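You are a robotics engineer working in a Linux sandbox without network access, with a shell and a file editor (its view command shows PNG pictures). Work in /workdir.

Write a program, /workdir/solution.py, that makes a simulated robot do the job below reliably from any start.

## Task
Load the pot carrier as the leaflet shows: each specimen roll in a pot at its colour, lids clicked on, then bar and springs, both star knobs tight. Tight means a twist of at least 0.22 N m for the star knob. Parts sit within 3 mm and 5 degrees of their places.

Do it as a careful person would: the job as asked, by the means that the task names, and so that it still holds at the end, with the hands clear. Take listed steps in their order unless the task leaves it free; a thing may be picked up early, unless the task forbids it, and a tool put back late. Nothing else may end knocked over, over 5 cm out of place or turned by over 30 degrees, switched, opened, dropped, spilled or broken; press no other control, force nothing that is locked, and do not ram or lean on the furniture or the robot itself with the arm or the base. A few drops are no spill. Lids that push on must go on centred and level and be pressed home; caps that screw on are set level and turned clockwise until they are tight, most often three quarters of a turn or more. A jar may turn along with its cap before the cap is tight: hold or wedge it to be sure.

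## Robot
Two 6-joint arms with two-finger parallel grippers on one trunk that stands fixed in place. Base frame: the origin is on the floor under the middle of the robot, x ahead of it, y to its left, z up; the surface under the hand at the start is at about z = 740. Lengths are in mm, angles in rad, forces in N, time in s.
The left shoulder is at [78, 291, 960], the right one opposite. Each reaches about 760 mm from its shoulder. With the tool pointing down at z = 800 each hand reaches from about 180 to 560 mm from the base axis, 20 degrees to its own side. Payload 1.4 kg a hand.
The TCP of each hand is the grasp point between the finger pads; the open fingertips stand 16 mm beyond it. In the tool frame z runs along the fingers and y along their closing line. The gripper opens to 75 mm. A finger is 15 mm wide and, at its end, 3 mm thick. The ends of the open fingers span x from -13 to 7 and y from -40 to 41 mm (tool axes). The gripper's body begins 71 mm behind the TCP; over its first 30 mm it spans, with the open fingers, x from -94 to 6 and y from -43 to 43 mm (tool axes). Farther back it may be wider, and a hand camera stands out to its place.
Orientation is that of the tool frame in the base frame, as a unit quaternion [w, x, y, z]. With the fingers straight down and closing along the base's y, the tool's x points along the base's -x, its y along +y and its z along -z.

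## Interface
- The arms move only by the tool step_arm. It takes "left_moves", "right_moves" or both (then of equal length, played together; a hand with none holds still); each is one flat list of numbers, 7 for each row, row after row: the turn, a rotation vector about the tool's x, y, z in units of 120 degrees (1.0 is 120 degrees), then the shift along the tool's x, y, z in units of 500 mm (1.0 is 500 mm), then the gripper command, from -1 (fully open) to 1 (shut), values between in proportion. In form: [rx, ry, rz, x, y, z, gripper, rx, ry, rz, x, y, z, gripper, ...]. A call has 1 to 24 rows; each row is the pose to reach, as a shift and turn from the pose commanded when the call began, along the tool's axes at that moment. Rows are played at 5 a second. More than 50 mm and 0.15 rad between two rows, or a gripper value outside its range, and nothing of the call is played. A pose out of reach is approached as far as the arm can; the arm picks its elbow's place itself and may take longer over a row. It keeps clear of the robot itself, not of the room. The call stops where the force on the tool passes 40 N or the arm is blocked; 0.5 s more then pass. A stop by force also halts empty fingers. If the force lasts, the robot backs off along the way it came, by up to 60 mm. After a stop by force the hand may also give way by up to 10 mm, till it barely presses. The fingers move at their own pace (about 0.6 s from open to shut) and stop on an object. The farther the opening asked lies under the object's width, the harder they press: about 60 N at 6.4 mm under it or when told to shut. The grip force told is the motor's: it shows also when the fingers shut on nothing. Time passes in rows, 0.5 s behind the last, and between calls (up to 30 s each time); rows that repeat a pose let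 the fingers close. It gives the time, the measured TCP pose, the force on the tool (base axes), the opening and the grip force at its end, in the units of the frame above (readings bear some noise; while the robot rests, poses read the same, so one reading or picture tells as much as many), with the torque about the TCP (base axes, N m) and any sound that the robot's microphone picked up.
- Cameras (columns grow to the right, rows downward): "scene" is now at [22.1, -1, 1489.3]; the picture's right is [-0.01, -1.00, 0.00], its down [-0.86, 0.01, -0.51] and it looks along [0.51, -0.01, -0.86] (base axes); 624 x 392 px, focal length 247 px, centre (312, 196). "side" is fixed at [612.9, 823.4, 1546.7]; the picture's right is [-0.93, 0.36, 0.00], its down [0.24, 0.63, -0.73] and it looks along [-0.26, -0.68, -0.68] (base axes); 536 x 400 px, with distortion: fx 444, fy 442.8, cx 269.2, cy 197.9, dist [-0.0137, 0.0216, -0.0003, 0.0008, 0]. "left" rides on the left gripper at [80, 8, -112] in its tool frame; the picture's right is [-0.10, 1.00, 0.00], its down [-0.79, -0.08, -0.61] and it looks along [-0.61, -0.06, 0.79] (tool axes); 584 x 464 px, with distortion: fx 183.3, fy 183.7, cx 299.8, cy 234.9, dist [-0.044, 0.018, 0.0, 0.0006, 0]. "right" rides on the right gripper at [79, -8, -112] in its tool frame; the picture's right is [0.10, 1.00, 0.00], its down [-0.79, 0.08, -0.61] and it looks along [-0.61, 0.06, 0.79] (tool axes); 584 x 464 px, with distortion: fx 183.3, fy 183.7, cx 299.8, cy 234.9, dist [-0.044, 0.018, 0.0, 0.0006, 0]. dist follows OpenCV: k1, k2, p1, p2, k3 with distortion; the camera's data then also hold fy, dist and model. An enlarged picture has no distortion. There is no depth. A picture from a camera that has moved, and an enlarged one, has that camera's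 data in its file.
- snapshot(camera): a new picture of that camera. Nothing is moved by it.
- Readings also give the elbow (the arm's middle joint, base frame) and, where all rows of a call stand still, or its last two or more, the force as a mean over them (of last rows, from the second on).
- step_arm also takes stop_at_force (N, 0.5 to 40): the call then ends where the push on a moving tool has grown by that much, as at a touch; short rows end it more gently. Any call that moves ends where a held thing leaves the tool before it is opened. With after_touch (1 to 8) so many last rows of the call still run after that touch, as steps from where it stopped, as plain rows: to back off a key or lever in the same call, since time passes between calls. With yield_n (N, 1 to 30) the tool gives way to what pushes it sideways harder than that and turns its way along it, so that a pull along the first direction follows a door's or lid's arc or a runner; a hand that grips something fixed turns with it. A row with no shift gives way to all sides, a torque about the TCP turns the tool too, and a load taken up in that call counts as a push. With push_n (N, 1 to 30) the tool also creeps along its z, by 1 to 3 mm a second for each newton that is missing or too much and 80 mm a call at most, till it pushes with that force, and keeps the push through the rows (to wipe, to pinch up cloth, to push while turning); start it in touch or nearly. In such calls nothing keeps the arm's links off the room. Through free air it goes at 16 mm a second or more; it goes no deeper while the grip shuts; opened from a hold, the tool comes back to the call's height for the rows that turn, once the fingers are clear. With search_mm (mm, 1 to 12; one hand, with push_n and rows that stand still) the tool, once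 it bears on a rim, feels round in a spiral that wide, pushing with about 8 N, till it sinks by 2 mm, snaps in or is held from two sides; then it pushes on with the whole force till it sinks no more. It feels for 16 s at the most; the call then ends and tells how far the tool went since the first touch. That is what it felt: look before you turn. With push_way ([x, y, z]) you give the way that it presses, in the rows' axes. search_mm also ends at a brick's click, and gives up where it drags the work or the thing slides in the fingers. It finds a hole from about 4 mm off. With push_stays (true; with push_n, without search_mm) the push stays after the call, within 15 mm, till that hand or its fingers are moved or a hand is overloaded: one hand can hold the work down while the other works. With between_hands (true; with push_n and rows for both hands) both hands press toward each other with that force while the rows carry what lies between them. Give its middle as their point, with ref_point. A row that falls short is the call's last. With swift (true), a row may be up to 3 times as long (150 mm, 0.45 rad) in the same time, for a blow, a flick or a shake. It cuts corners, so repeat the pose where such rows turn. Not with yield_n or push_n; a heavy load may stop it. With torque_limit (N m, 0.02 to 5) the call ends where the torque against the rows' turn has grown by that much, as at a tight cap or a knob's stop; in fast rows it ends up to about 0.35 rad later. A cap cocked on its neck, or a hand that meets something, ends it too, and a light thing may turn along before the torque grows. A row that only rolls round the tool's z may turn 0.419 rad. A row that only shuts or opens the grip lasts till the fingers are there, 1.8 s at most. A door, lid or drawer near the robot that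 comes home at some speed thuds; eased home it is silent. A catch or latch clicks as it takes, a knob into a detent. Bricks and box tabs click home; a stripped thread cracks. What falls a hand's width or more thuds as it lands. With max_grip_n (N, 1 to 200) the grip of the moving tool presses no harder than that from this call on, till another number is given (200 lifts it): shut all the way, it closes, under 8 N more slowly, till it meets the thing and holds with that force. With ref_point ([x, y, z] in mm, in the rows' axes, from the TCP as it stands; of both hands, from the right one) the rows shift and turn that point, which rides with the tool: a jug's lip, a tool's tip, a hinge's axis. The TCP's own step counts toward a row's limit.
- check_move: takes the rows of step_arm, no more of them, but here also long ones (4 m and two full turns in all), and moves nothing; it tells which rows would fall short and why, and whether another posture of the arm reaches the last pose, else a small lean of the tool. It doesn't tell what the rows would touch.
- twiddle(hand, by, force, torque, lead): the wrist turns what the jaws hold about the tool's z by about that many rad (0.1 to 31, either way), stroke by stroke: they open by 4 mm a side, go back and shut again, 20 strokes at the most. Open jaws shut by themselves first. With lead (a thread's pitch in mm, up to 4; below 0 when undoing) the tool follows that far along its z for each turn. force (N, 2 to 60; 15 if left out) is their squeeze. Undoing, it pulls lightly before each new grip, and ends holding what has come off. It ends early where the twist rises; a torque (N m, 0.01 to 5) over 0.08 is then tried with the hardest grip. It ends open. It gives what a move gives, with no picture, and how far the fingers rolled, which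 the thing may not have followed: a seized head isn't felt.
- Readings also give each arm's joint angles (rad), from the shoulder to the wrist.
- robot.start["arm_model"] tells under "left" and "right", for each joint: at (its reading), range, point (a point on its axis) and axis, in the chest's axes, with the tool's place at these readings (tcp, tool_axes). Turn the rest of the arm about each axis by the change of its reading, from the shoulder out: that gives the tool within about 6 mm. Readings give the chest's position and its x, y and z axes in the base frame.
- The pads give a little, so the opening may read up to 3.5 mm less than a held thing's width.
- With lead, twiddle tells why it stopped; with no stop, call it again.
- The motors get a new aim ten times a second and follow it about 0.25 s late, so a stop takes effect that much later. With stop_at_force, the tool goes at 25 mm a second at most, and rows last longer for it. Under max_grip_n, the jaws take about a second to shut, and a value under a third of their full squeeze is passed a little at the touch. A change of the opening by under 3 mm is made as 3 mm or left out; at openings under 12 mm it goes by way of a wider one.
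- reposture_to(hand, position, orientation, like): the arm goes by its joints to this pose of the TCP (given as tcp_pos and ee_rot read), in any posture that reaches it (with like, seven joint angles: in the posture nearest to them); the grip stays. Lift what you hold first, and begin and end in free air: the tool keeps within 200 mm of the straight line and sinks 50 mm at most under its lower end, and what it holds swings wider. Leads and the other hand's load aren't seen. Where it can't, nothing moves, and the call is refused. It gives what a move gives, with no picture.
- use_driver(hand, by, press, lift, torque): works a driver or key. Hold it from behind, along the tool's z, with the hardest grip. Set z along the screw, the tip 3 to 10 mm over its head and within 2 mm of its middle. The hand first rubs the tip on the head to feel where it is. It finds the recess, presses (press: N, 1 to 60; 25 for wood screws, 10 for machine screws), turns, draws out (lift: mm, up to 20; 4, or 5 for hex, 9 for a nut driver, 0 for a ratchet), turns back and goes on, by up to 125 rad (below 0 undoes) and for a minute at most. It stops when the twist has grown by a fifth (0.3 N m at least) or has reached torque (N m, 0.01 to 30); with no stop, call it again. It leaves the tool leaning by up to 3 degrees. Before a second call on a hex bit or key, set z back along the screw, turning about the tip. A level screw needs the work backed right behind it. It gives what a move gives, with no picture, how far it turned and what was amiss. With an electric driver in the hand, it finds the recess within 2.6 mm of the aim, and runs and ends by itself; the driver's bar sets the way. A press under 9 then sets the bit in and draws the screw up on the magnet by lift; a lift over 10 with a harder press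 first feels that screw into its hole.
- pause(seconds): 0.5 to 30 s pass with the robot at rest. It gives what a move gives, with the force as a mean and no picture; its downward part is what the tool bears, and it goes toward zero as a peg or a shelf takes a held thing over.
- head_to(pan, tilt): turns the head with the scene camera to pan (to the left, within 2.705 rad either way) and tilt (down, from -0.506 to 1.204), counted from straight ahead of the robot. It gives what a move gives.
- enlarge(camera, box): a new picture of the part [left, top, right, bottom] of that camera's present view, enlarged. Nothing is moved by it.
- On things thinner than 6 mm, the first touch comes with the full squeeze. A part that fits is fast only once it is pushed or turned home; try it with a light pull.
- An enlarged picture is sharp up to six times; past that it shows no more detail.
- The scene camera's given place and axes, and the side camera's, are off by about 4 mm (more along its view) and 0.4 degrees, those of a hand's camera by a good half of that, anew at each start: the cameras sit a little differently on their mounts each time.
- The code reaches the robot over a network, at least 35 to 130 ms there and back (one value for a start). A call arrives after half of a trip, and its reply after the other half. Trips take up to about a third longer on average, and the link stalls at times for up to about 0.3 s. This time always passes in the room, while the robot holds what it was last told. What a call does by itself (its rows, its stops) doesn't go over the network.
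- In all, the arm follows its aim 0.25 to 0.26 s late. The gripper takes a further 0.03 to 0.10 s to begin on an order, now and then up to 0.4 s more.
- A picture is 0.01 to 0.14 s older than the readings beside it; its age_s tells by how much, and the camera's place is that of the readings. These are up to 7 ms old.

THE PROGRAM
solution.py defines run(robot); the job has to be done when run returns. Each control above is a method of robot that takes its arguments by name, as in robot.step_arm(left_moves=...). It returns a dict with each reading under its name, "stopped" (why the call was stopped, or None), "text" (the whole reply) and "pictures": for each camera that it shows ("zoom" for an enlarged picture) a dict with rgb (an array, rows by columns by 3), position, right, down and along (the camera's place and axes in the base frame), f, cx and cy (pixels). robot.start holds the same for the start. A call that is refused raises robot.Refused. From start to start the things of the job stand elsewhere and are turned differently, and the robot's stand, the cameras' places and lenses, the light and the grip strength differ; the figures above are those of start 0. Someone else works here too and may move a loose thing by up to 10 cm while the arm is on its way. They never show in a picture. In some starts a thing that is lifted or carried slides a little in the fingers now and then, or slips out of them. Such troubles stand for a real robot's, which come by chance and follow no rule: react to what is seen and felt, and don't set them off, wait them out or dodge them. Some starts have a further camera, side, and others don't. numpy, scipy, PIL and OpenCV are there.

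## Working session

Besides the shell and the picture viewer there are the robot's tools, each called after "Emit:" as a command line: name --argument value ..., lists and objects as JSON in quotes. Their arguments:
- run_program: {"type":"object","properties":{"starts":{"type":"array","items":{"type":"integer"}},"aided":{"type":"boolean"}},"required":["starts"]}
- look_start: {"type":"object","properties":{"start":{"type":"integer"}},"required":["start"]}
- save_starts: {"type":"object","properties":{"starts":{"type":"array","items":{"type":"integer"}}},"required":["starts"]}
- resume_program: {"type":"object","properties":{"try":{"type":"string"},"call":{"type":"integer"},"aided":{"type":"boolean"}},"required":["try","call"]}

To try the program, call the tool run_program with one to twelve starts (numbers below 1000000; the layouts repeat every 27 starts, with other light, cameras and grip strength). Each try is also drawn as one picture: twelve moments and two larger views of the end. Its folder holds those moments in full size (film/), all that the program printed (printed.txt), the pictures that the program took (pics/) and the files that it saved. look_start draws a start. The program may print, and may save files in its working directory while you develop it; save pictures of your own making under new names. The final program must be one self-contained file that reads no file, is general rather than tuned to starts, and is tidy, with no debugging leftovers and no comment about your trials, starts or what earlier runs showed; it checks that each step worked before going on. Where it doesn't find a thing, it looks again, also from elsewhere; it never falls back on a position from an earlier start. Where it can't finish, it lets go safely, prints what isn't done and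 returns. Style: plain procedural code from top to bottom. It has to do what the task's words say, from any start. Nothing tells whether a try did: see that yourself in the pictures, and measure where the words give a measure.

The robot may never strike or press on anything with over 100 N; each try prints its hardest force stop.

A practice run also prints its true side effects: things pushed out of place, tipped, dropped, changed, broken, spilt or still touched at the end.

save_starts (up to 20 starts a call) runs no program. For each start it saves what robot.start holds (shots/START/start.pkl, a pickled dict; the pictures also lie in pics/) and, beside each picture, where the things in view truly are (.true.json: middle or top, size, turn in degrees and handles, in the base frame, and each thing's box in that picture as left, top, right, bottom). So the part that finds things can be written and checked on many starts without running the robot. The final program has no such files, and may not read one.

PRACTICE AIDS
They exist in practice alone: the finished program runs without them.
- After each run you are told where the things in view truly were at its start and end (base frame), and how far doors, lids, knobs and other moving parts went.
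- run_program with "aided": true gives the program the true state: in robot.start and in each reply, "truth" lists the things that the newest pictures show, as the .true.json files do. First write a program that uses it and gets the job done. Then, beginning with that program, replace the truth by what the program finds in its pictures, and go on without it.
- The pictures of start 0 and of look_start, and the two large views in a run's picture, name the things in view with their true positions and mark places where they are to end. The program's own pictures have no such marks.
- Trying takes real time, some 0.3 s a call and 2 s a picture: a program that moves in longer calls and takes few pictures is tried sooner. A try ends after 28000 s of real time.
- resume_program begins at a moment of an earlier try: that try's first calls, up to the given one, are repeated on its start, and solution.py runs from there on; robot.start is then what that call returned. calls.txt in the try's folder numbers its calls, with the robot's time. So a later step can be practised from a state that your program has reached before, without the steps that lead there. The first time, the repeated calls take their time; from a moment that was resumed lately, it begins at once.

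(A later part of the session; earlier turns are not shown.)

View /workdir/m.png

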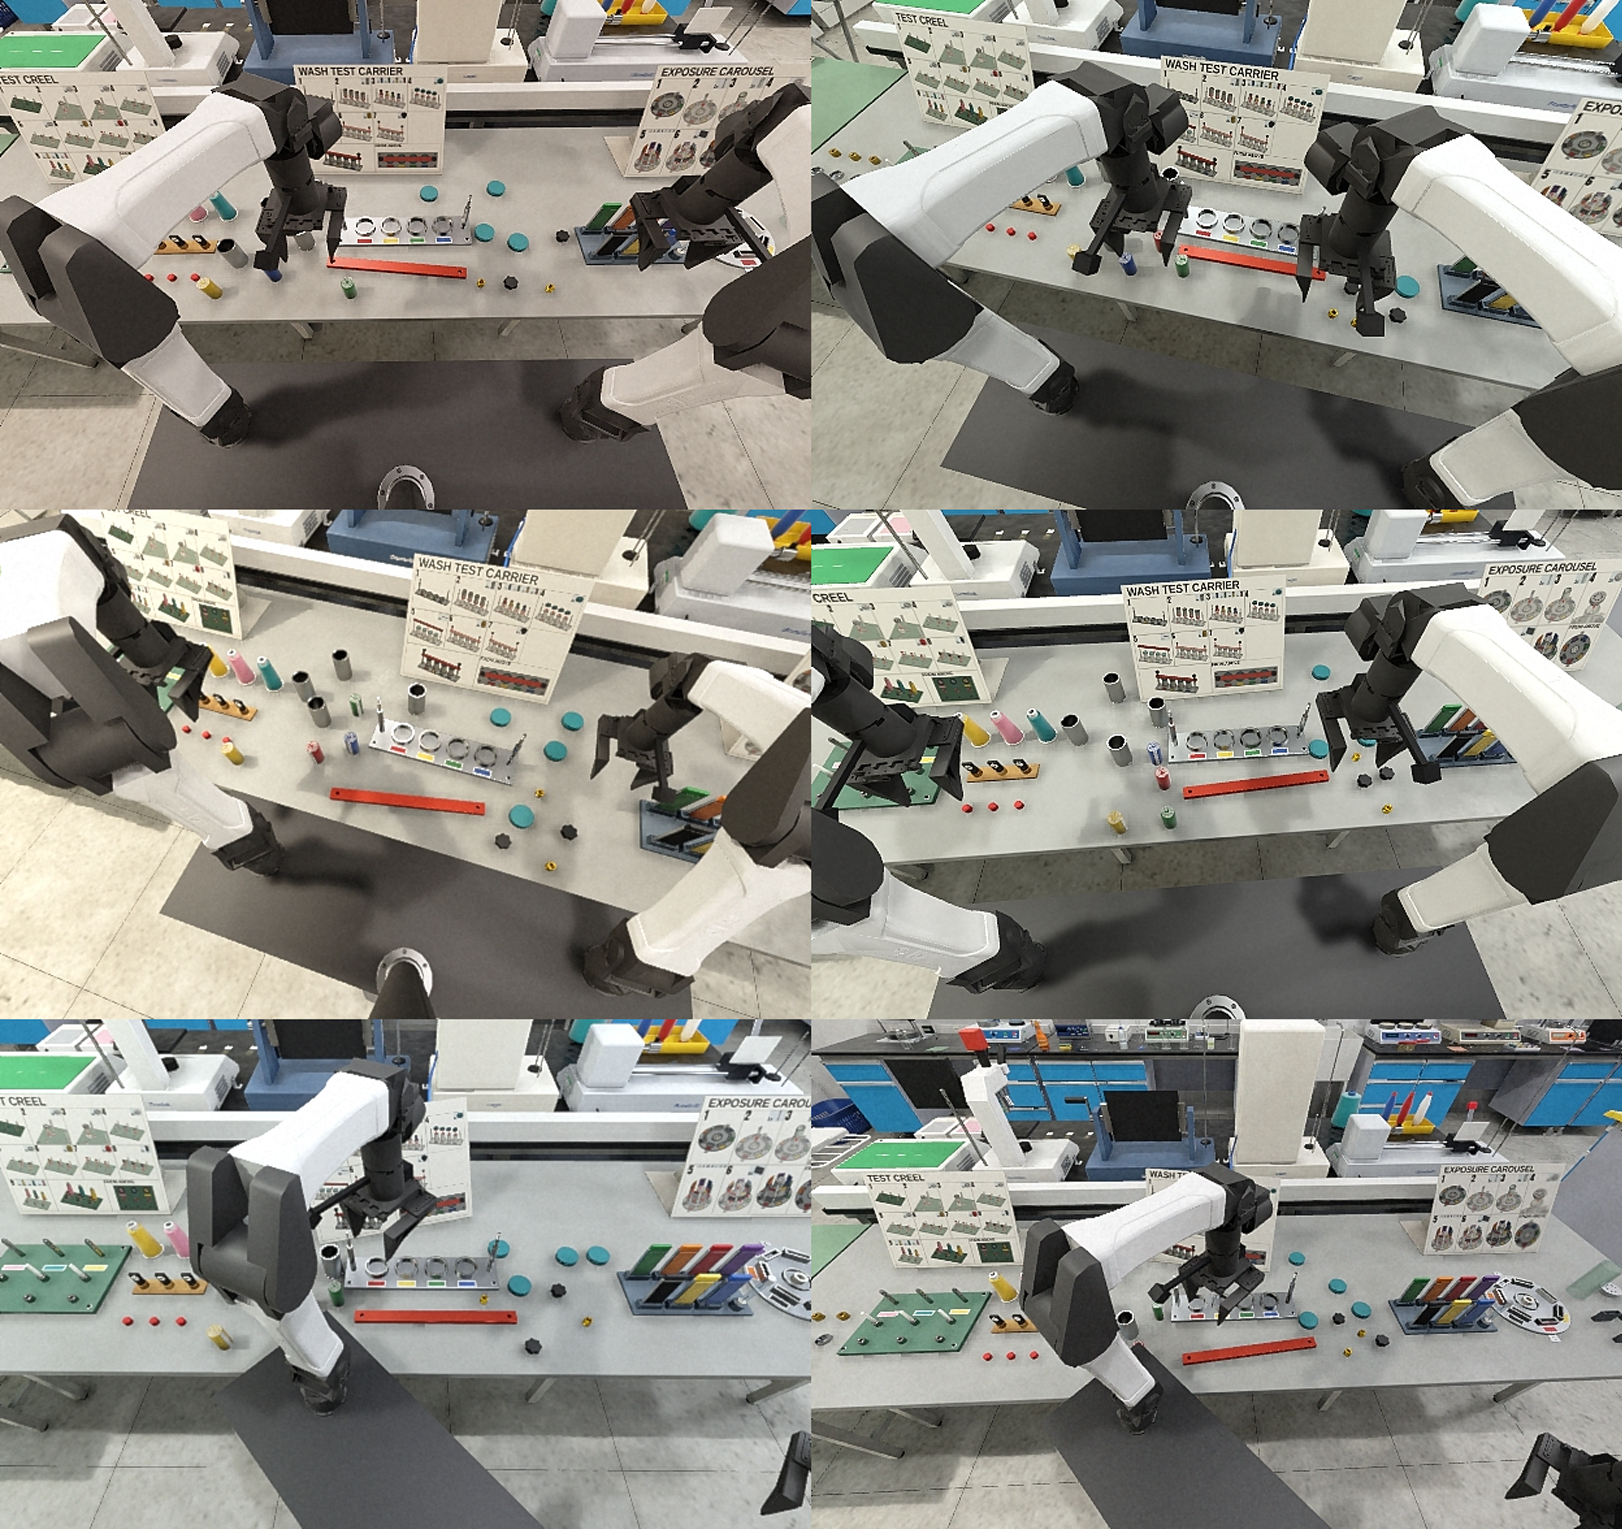

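View /workdir/m2.png

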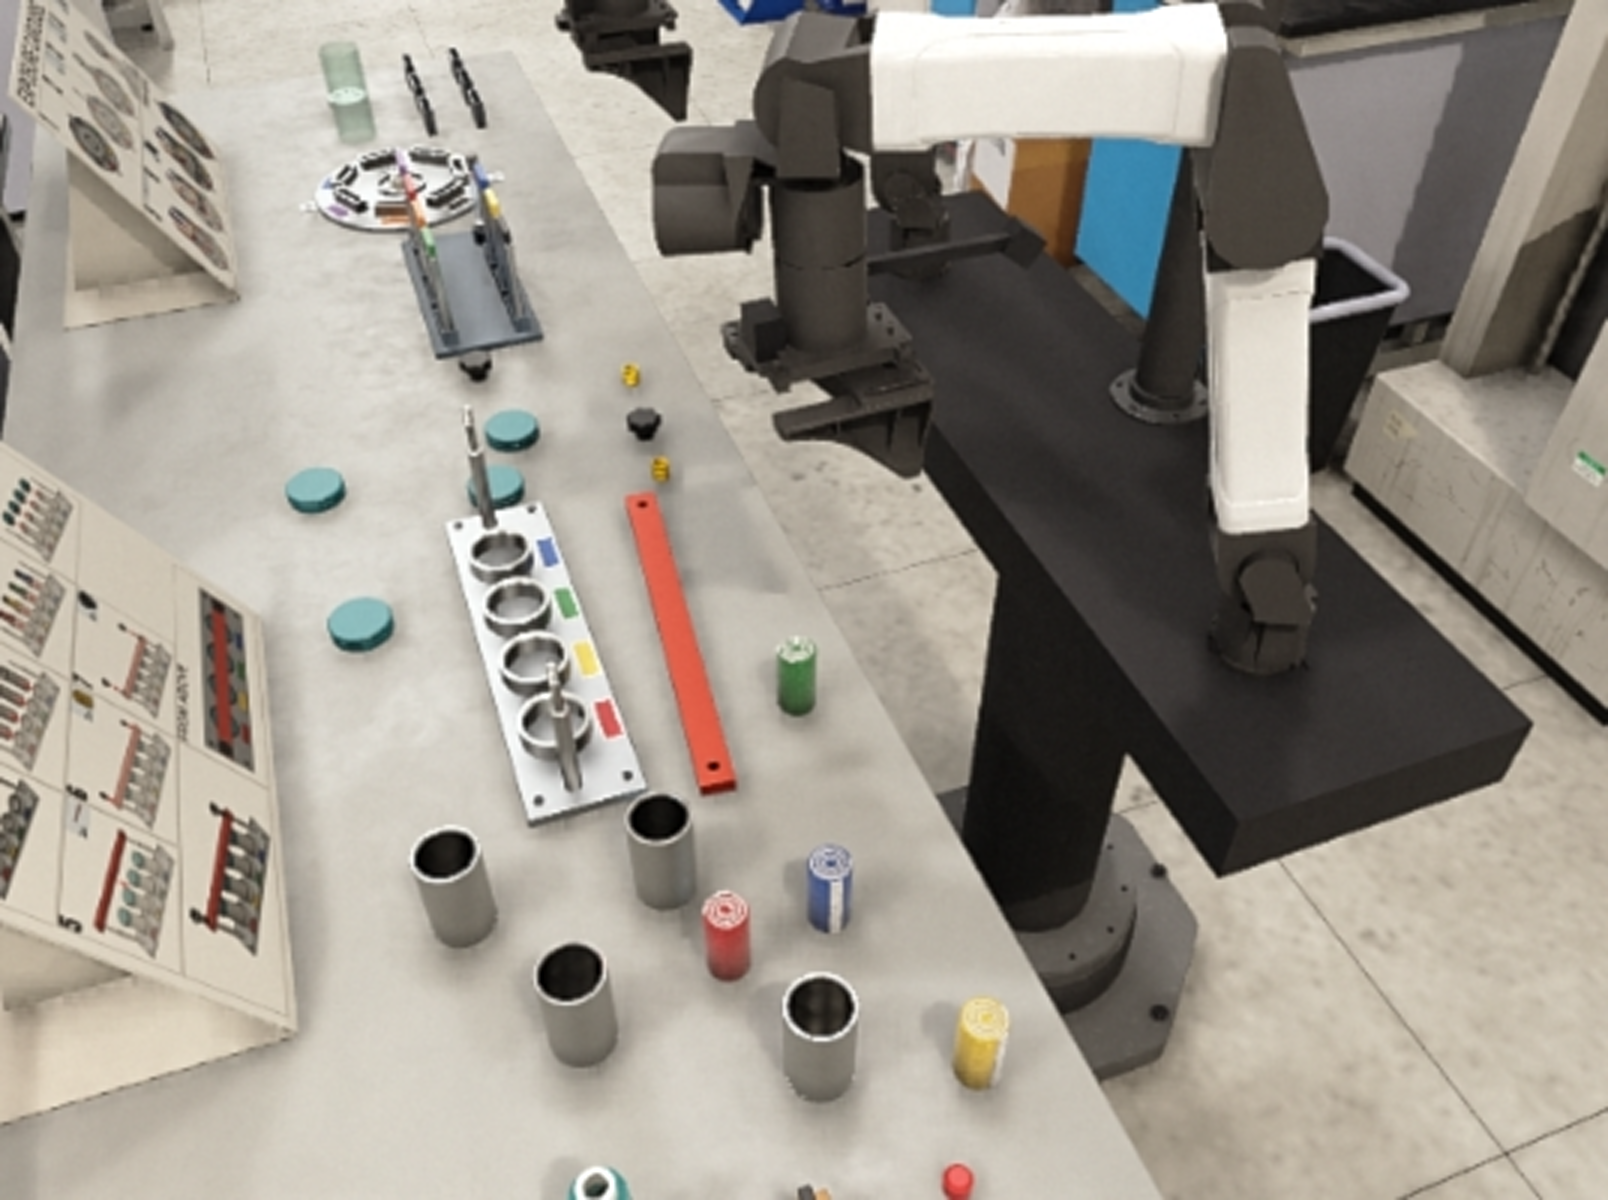

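```bash
cd /workdir; cat > solution.py <<'E'
import numpy as np, time, pickle
def run(robot):
    print([m for m in dir(robot) if not m.startswith('_')])
    print(robot.start.keys())
    if 'truth' in robot.start: print(robot.start['truth'])
    for cam,box in [('scene',[305,55,455,160]),('scene',[315,60,385,105]),('scene',[380,60,450,105]),('scene',[310,95,380,155]),('scene',[370,95,445,155]),('scene',[265,150,385,240]),('scene',[365,150,470,240]),('scene',[275,160,335,205]),('scene',[335,150,395,195])]:
        r=robot.enlarge(camera=cam,box=box)
        p=r['pictures']
        print(cam,box,{k:{a:(b.shape if a=='rgb' else b) for a,b in v.items()} for k,v in p.items()})
        print(r['text'])
    r=robot.snapshot(camera='left'); print(r.keys()); print(r['text'])
E
```

```text
(no output)
```

Emit:
run_program --starts '[3]' --aided true

```text
start 3: the program ran to its end; ended at 1 s after 10 calls; force stops 0; side effects: none; picture: runs/004_start3/film.png
truly, at the start (base frame, mm): small test pot middle [595.0, 323.0, 780.0], turned -150.0 degrees; red specimen roll middle [436.0, 94.0, 772.0], turned 1.0 degrees; small test pot middle [520.0, 200.0, 780.0], turned -8.0 degrees; yellow specimen roll middle [330.0, 195.0, 772.0], turned -16.0 degrees; small test pot middle [738.0, 231.0, 780.0], turned -76.0 degrees; green specimen roll middle [334.0, 80.0, 772.0], turned 95.0 degrees; small test pot middle [638.0, 106.0, 780.0], turned 88.0 degrees; blue specimen roll middle [511.0, 114.0, 772.0], turned -74.0 degrees; clamp bar middle [417.0, -134.0, 747.0], turned -86.0 degrees; clamp spring middle [475.0, -403.0, 750.0], turned -135.0 degrees; clamp spring middle [326.0, -434.0, 750.0], turned -61.0 degrees; test pot lid middle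 [509.0, -313.0, 748.0], turned -108.0 degrees; test pot lid middle [536.0, -452.0, 748.0], turned -166.0 degrees; test pot lid middle [669.0, -391.0, 748.0], turned -2.0 degrees; test pot lid middle [790.0, -387.0, 748.0], turned 161.0 degrees; star knob middle [401.0, -399.0, 752.0], turned -164.0 degrees
truly, at the end (base frame, mm): small test pot middle [595.0, 323.0, 780.0], turned -150.0 degrees; red specimen roll middle [436.0, 94.0, 772.0], turned 1.0 degrees; small test pot middle [520.0, 200.0, 780.0], turned -8.0 degrees; yellow specimen roll middle [330.0, 195.0, 772.0], turned -16.0 degrees; small test pot middle [738.0, 231.0, 780.0], turned -76.0 degrees; green specimen roll middle [334.0, 80.0, 772.0], turned 95.0 degrees; small test pot middle [638.0, 106.0, 780.0], turned 88.0 degrees; blue specimen roll middle [511.0, 114.0, 772.0], turned -74.0 degrees; clamp bar middle [417.0, -134.0, 747.0], turned -86.0 degrees; clamp spring middle [475.0, -403.0, 750.0], turned -135.0 degrees; clamp spring middle [326.0, -434.0, 750.0], turned -61.0 degrees; test pot lid middle [509.0, -313.0, 748.0], turned -108.0 degrees; test pot lid middle [536.0, -452.0, 748.0], turned -166.0 degrees; test pot lid middle [669.0, -391.0, 748.0], turned -2.0 degrees; test pot lid middle [790.0, -387.0, 748.0], turned 161.0 degrees; star knob middle [401.0, -399.0, 752.0], turned -164.0 degrees
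 3)}}
8.71 times; it has an f, cx and cy of its own
scene [380, 60, 450, 105] {'zoom': {'position': array([  23.1,   -5.7, 1490.6]), 'right': array([-0.0823, -0.9966,  0.    ]), 'down': array([-0.8469,  0.07  , -0.5272]), 'along': array([ 0.5254, -0.0434, -0.8498]), 'f': 2282.4, 'cx': -585.2, 'cy': 1184.7, 'age_s': 0.028, 'rgb': (392, 624, 3)}}
8.71 times; it has an f, cx and cy of its own
scene [310, 95, 380, 155] {'zoom': {'position': array([  23.1,   -5.7, 1490.6]), 'right': array([-0.0823, -0.9966,  0.    ]), 'down': array([-0.8469,  0.07  , -0.5272]), 'along': array([ 0.5254, -0.0434, -0.8498]), 'f': 1711.8, 'cx': 96.4, 'cy': 659.9, 'age_s': 0.021, 'rgb': (392, 624, 3)}}
6.53 times; it has an f, cx and cy of its own
scene [370, 95, 445, 155] {'zoom': {'position': array([  23.1,   -5.7, 1490.6]), 'right': array([-0.0823, -0.9966,  0.    ]), 'down': array([-0.8469,  0.07  , -0.5272]), 'along': array([ 0.5254, -0.0434, -0.8498]), 'f': 1711.8, 'cx': -311.9, 'cy': 659.9, 'age_s': 0.038, 'rgb': (392, 624, 3)}}
6.53 times; it has an f, cx and cy of its own
scene [265, 150, 385, 240] {'zoom': {'position': array([  23.1,   -5.7, 1490.6]), 'right': array([-0.0823, -0.9966,  0.    ]), 'down': array([-0.8469,  0.07  , -0.5272]), 'along': array([ 0.5254, -0.0434, -0.8498]), 'f': 1141.2, 'cx': 255.4, 'cy': 200.4, 'age_s': 0.031, 'rgb': (392, 624, 3)}}
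4.36 times; it has an f, cx and cy of its own
scene [365, 150, 470, 240] {'zoom': {'position': array([  23.1,   -5.7, 1490.6]), 'right': array([-0.0823, -0.9966,  0.    ]), 'down': array([-0.8469,  0.07  , -0.5272]), 'along': array([ 0.5254, -0.0434, -0.8498]), 'f': 1141.2, 'cx': -147.5, 'cy': 200.4, 'age_s': 0.024, 'rgb': (392, 624, 3)}}
4.36 times; it has an f, cx and cy of its own
scene [275, 160, 335, 205] {'zoom': {'position': array([  23.1,   -5.7, 1490.6]), 'right': array([-0.0823, -0.9966,  0.    ]), 'down': array([-0.8469,  0.07  , -0.5272]), 'along': array([ 0.5254, -0.0434, -0.8498]), 'f': 2282.4, 'cx': 373.0, 'cy': 313.6, 'age_s': 0.041, 'rgb': (392, 624, 3)}}
8.71 times; it has an f, cx and cy of its own
scene [335, 150, 395, 195] {'zoom': {'position': array([  23.1,   -5.7, 1490.6]), 'right': array([-0.0823, -0.9966,  0.    ]), 'down': array([-0.8469,  0.07  , -0.5272]), 'along': array([ 0.5254, -0.0434, -0.8498]), 'f': 2282.4, 'cx': -149.7, 'cy': 400.7, 'age_s': 0.024, 'rgb': (392, 624, 3)}}
8.71 times; it has an f, cx and cy of its own
dict_keys(['stopped', 'text', 'taken', 'truth', 'pictures'])
taken
```

```bash
cd /workdir; ls runs/004_start3 runs/004_start3/pics; head -c 5000 runs/004_start3/printed.txt; cat runs/004_start3/calls.txt; python3 -c "
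import cv2,numpy as np,glob
f=sorted(glob.glob('runs/004_start3/pics/*zoom*.png'))
print(f)
ims=[cv2.imread(x) for x in f]
cv2.imwrite('m.png',np.vstack([np.hstack(ims[1:3]),np.hstack(ims[3:5])]))
cv2.imwrite('m2.png',np.vstack([np.hstack(ims[5:7]),np.hstack(ims[7:9])]))
"
```

```text
runs/004_start3:
calls.txt
film
film.png
pics
printed.txt
solution.py

runs/004_start3/pics:
000_left.json
000_left.png
000_right.json
000_right.png
000_scene.json
000_scene.png
000_side.json
000_side.png
001_zoom.json
001_zoom.png
002_zoom.json
002_zoom.png
003_zoom.json
003_zoom.png
004_zoom.json
004_zoom.png
005_zoom.json
005_zoom.png
006_zoom.json
006_zoom.png
007_zoom.json
007_zoom.png
008_zoom.json
008_zoom.png
009_zoom.json
009_zoom.png
010_left.json
010_left.png
['Refused', 'start']
dict_keys(['stopped', 'text', 'time_s', 'left_tcp_pos', 'left_ee_rot', 'left_wrist_force', 'left_moment', 'left_gripper_width', 'left_gripper_force', 'left_joint angles', 'left_elbow', 'right_tcp_pos', 'right_ee_rot', 'right_wrist_force', 'right_moment', 'right_gripper_width', 'right_gripper_force', 'right_joint angles', 'right_elbow', 'chest position', 'chest axes', 'head pan, tilt', 'truth', 'pictures', 'arm_model'])
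[{'name': 'small test pot', 'centre': [595.0, 323.0, 780.0], 'size': [46.0, 46.0, 80.0], 'yaw': -150.0, 'tilt': 0, 'foot_top_z': [740.0, 820.0]}, {'name': 'red specimen roll', 'centre': [436.0, 94.0, 772.0], 'size': [31.0, 31.0, 64.0], 'yaw': 1.0, 'tilt': 0, 'foot_top_z': [740.0, 803.0]}, {'name': 'small test pot', 'centre': [520.0, 200.0, 780.0], 'size': [46.0, 46.0, 80.0], 'yaw': -8.0, 'tilt': 0, 'foot_top_z': [740.0, 820.0]}, {'name': 'yellow specimen roll', 'centre': [330.0, 195.0, 772.0], 'size': [31.0, 31.0, 64.0], 'yaw': -16.0, 'tilt': 0, 'foot_top_z': [740.0, 803.0]}, {'name': 'small test pot', 'centre': [738.0, 231.0, 780.0], 'size': [46.0, 46.0, 80.0], 'yaw': -76.0, 'tilt': 0, 'foot_top_z': [740.0, 820.0]}, {'name': 'green specimen roll', 'centre': [334.0, 80.0, 772.0], 'size': [31.0, 31.0, 64.0], 'yaw': 95.0, 'tilt': 0, 'foot_top_z': [740.0, 803.0]}, {'name': 'small test pot', 'centre': [638.0, 106.0, 780.0], 'size': [46.0, 46.0, 80.0], 'yaw': 88.0, 'tilt': 0, 'foot_top_z': [740.0, 820.0]}, {'name': 'blue specimen roll', 'centre': [511.0, 114.0, 772.0], 'size': [31.0, 31.0, 64.0], 'yaw': -74.0, 'tilt': 0, 'foot_top_z': [740.0, 803.0]}, {'name': 'clamp bar', 'centre': [417.0, -134.0, 747.0], 'size': [364.0, 28.0, 14.0], 'yaw': -86.0, 'tilt': 0, 'foot_top_z': [740.0, 754.0]}, {'name': 'clamp spring', 'centre': [475.0, -403.0, 750.0], 'size': [18.0, 17.0, 20.0], 'yaw': -135.0, 'tilt': 0, 'foot_top_z': [740.0, 760.0]}, {'name': 'clamp spring', 'centre': [326.0, -434.0, 750.0], 'size': [18.0, 17.0, 20.0], 'yaw': -61.0, 'tilt': 0, 'foot_top_z': [740.0, 760.0]}, {'name': 'test pot lid', 'centre': [509.0, -313.0, 748.0], 'size': [54.0, 54.0, 16.0], 'yaw': -108.0, 'tilt': 0, 'foot_top_z': [740.0, 756.0]}, {'name': 'test pot lid', 'centre': [536.0, -452.0, 748.0], 'size':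 [54.0, 54.0, 16.0], 'yaw': -166.0, 'tilt': 0, 'foot_top_z': [740.0, 756.0]}, {'name': 'test pot lid', 'centre': [669.0, -391.0, 748.0], 'size': [54.0, 54.0, 16.0], 'yaw': -2.0, 'tilt': 0, 'foot_top_z': [740.0, 756.0]}, {'name': 'test pot lid', 'centre': [790.0, -387.0, 748.0], 'size': [54.0, 54.0, 16.0], 'yaw': 161.0, 'tilt': 0, 'foot_top_z': [740.0, 756.0]}, {'name': 'star knob', 'centre': [401.0, -399.0, 752.0], 'size': [36.0, 36.0, 25.0], 'yaw': -164.0, 'tilt': 0, 'foot_top_z': [740.0, 765.0]}]
scene [305, 55, 455, 160] {'zoom': {'position': array([  23.1,   -5.7, 1490.6]), 'right': array([-0.0823, -0.9966,  0.    ]), 'down': array([-0.8469,  0.07  , -0.5272]), 'along': array([ 0.5254, -0.0434, -0.8498]), 'f': 978.2, 'cx': 58.1, 'cy': 526.4, 'age_s': 0.018, 'rgb': (392, 624, 3)}}
3.73 times; it has an f, cx and cy of its own
scene [315, 60, 385, 105] {'zoom': {'position': array([  23.1,   -5.7, 1490.6]), 'right': array([-0.0823, -0.9966,  0.    ]), 'down': array([-0.8469,  0.07  , -0.5272]), 'along': array([ 0.5254, -0.0434, -0.8498]), 'f': 2282.4, 'cx': -19.0, 'cy': 1184.7, 'age_s': 0.035, 'rgb': (392, 624, 3)}}
8.71 times; it has an f, cx and cy of its own
scene [380, 60, 450, 105] {'zoom': {'position': array([  23.1,   -5.7, 1490.6]), 'right': array([-0.0823, -0.9966,  0.    ]), 'down': array([-0.8469,  0.07  , -0.5272]), 'along': array([ 0.5254, -0.0434, -0.8498]), 'f': 2282.4, 'cx': -585.2, 'cy': 1184.7, 'age_s': 0.028, 'rgb': (392, 624, 3)}}
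8.71 times; it has an f, cx and cy of its own
scene [310, 95, 380, 155] {'zoom': {'position': array([  23.1,   -5.7, 1490.6]), 'right': array([-0.0823, -0.9966,  0.    ]), 'down': array([-0.8469,  0.07  , -0.5272]), 'along': array([ 0.5254, -0.0434, -0.8498]), 'f': 1711.8, 'cx': 96.4, 'cy': 659.9, 'age_s': 0.021, 'rgb': (392, 624, 3)}}
6.53 times; it has an f, cx and cy of its own
scene [370, 95, 445, 155] {'zoom': {'position': array([  23.1,   -5.7, 1490.6]), 'right': array([-0.0823, -0.9966,  0.    ]), 'down': array([-0.8469,  0.07  , -0.5272]), 'along': array([ 0.5254, -0.0434, -0.8498]), 'f': 1711.8, 'cx': -311.9, 'cy': 659.9, 'age_s': 0.038, 'rgb': (392, 624, 3)}}
6.53 times; it has an f, cx and cy of its own
scene [265, 150, 385, 240] {'zoom': {'position': array([  23.1,   -5.7, 1490.6]), 'right': array([-0.0823, -0.9966,  0.    ]), 'down': array([-0.8469,  0.07  , -0.5272]), 'along': array([ 0.5254, -0.0434, -0.8498]), 'f': 1141.2, 'cx': 255.4, 'cy': 200.4, 'age_s': 0.031, 'rgb': (392, 624, 3)}}
4.36 times; it has an f, cx and cy of its own
scene [365, 150, 470, 240] {'zoom': {'position': array([  23.1,   -5.7, 1490.6]), 'right': array([-0.0823, -0.9966,  0.    ]), 'down': array([-0.8469,  0.07  , -0.5272]), 'along': array([ 0.5254, -0.0434, -0.8498]1 0.1 s enlarge
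2 0.1 s enlarge
3 0.2 s enlarge
4 0.2 s enlarge
5 0.3 s enlarge
6 0.3 s enlarge
7 0.4 s enlarge
8 0.5 s enlarge
9 0.5 s enlarge
10 0.6 s snapshot
['runs/004_start3/pics/001_zoom.png', 'runs/004_start3/pics/002_zoom.png', 'runs/004_start3/pics/003_zoom.png', 'runs/004_start3/pics/004_zoom.png', 'runs/004_start3/pics/005_zoom.png', 'runs/004_start3/pics/006_zoom.png', 'runs/004_start3/pics/007_zoom.png', 'runs/004_start3/pics/008_zoom.png', 'runs/004_start3/pics/009_zoom.png']
```

View /workdir/m.png

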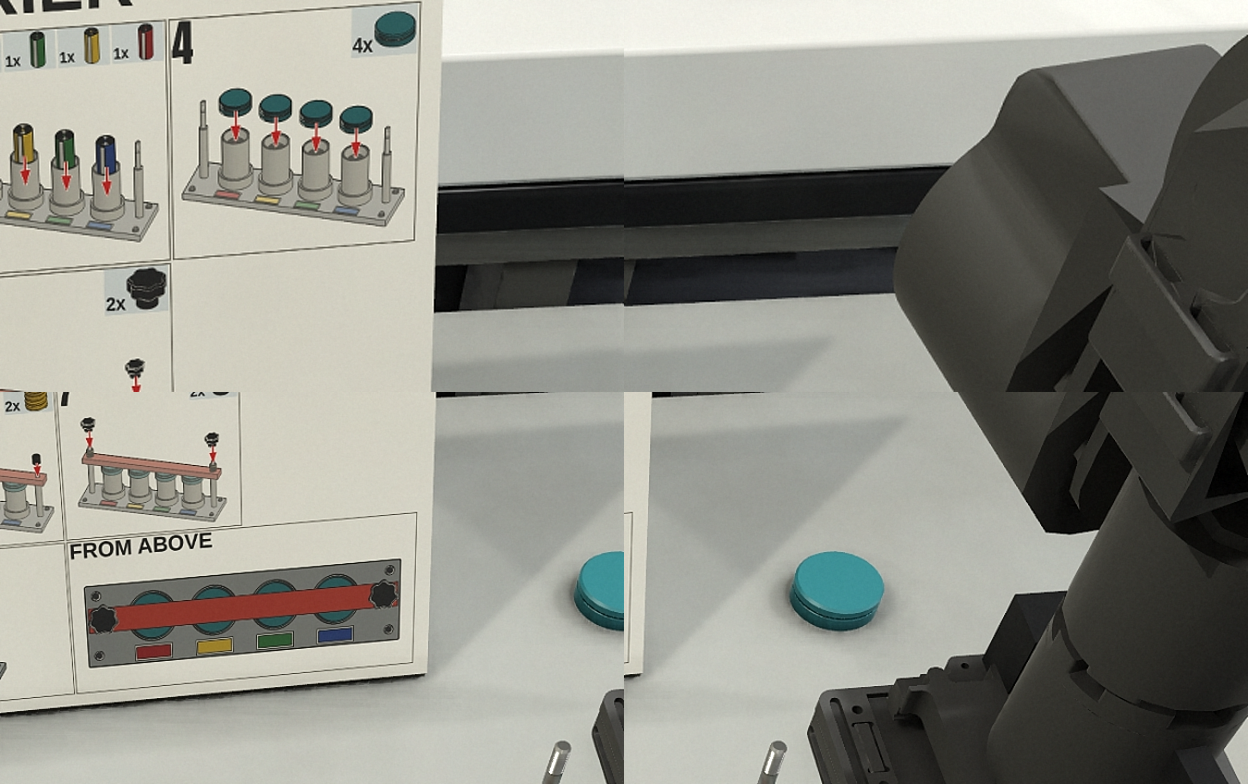

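View /workdir/m2.png

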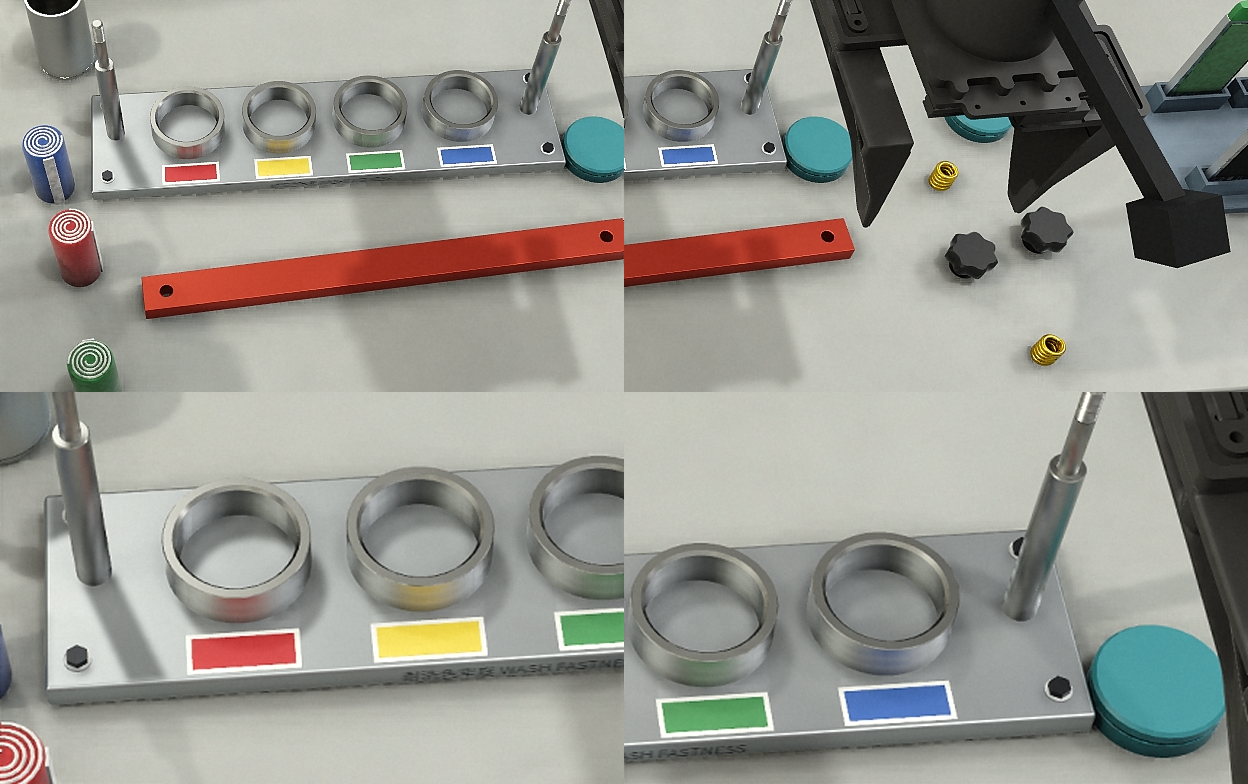

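```bash
cd /workdir; cat > solution.py <<'E'
import numpy as np, time, pickle
def run(robot):
    for cam,box in [('scene',[235,45,375,150]),('scene',[238,58,305,100]),('scene',[280,55,345,98]),('scene',[238,90,305,125]),('scene',[238,112,305,150]),('scene',[410,185,455,215]),('scene',[425,215,460,240]),('scene',[360,140,400,185])]:
        r=robot.enlarge(camera=cam,box=box)
E
python3 -c "
import pickle,cv2,numpy as np
ims=[]
for s in range(27):
    d=pickle.load(open(f'shots/{s}/start.pkl','rb'))
    im=d['pictures']['scene']['rgb'][...,::-1].copy()
    cv2.putText(im,str(s),(5,380),0,1.2,(0,0,255),3)
    ims.append(im)
for k in range(3):
  cv2.imwrite(f'm{k}.png',np.vstack([np.hstack(ims[k*9+i:k*9+i+3]) for i in (0,3,6)]))
"
```

```text
(no output)
```

Emit:
run_program --starts '[3]'

```text
start 3: the program ran to its end; ended at 0 s after 8 calls; force stops 0; side effects: none; picture: runs/005_start3/film.png
truly, at the start (base frame, mm): small test pot middle [595.0, 323.0, 780.0], turned -150.0 degrees; red specimen roll middle [436.0, 94.0, 772.0], turned 1.0 degrees; small test pot middle [520.0, 200.0, 780.0], turned -8.0 degrees; yellow specimen roll middle [330.0, 195.0, 772.0], turned -16.0 degrees; small test pot middle [738.0, 231.0, 780.0], turned -76.0 degrees; green specimen roll middle [334.0, 80.0, 772.0], turned 95.0 degrees; small test pot middle [638.0, 106.0, 780.0], turned 88.0 degrees; blue specimen roll middle [511.0, 114.0, 772.0], turned -74.0 degrees; clamp bar middle [417.0, -134.0, 747.0], turned -86.0 degrees; clamp spring middle [475.0, -403.0, 750.0], turned -135.0 degrees; clamp spring middle [326.0, -434.0, 750.0], turned -61.0 degrees; test pot lid middle [509.0, -313.0, 748.0], turned -108.0 degrees; test pot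 lid middle [536.0, -452.0, 748.0], turned -166.0 degrees; test pot lid middle [669.0, -391.0, 748.0], turned -2.0 degrees; test pot lid middle [790.0, -387.0, 748.0], turned 161.0 degrees; star knob middle [401.0, -399.0, 752.0], turned -164.0 degrees
truly, at the end (base frame, mm): small test pot middle [595.0, 323.0, 780.0], turned -150.0 degrees; red specimen roll middle [436.0, 94.0, 772.0], turned 1.0 degrees; small test pot middle [520.0, 200.0, 780.0], turned -8.0 degrees; yellow specimen roll middle [330.0, 195.0, 772.0], turned -16.0 degrees; small test pot middle [738.0, 231.0, 780.0], turned -76.0 degrees; green specimen roll middle [334.0, 80.0, 772.0], turned 95.0 degrees; small test pot middle [638.0, 106.0, 780.0], turned 88.0 degrees; blue specimen roll middle [511.0, 114.0, 772.0], turned -74.0 degrees; clamp bar middle [417.0, -134.0, 747.0], turned -86.0 degrees; clamp spring middle [475.0, -403.0, 750.0], turned -135.0 degrees; clamp spring middle [326.0, -434.0, 750.0], turned -61.0 degrees; test pot lid middle [509.0, -313.0, 748.0], turned -108.0 degrees; test pot lid middle [536.0, -452.0, 748.0], turned -166.0 degrees; test pot lid middle [669.0, -391.0, 748.0], turned -2.0 degrees; test pot lid middle [790.0, -387.0, 748.0], turned 161.0 degrees; star knob middle [401.0, -399.0, 752.0], turned -164.0 degrees
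```

```bash
cd /workdir; python3 -c "
import cv2,numpy as np,glob
f=sorted(glob.glob('runs/005_start3/pics/*zoom*.png'))
ims=[cv2.imread(x) for x in f]
cv2.imwrite('m.png',np.vstack([np.hstack(ims[i:i+2]) for i in (0,2,4,6)]))
"
```

```text
(no output)
```

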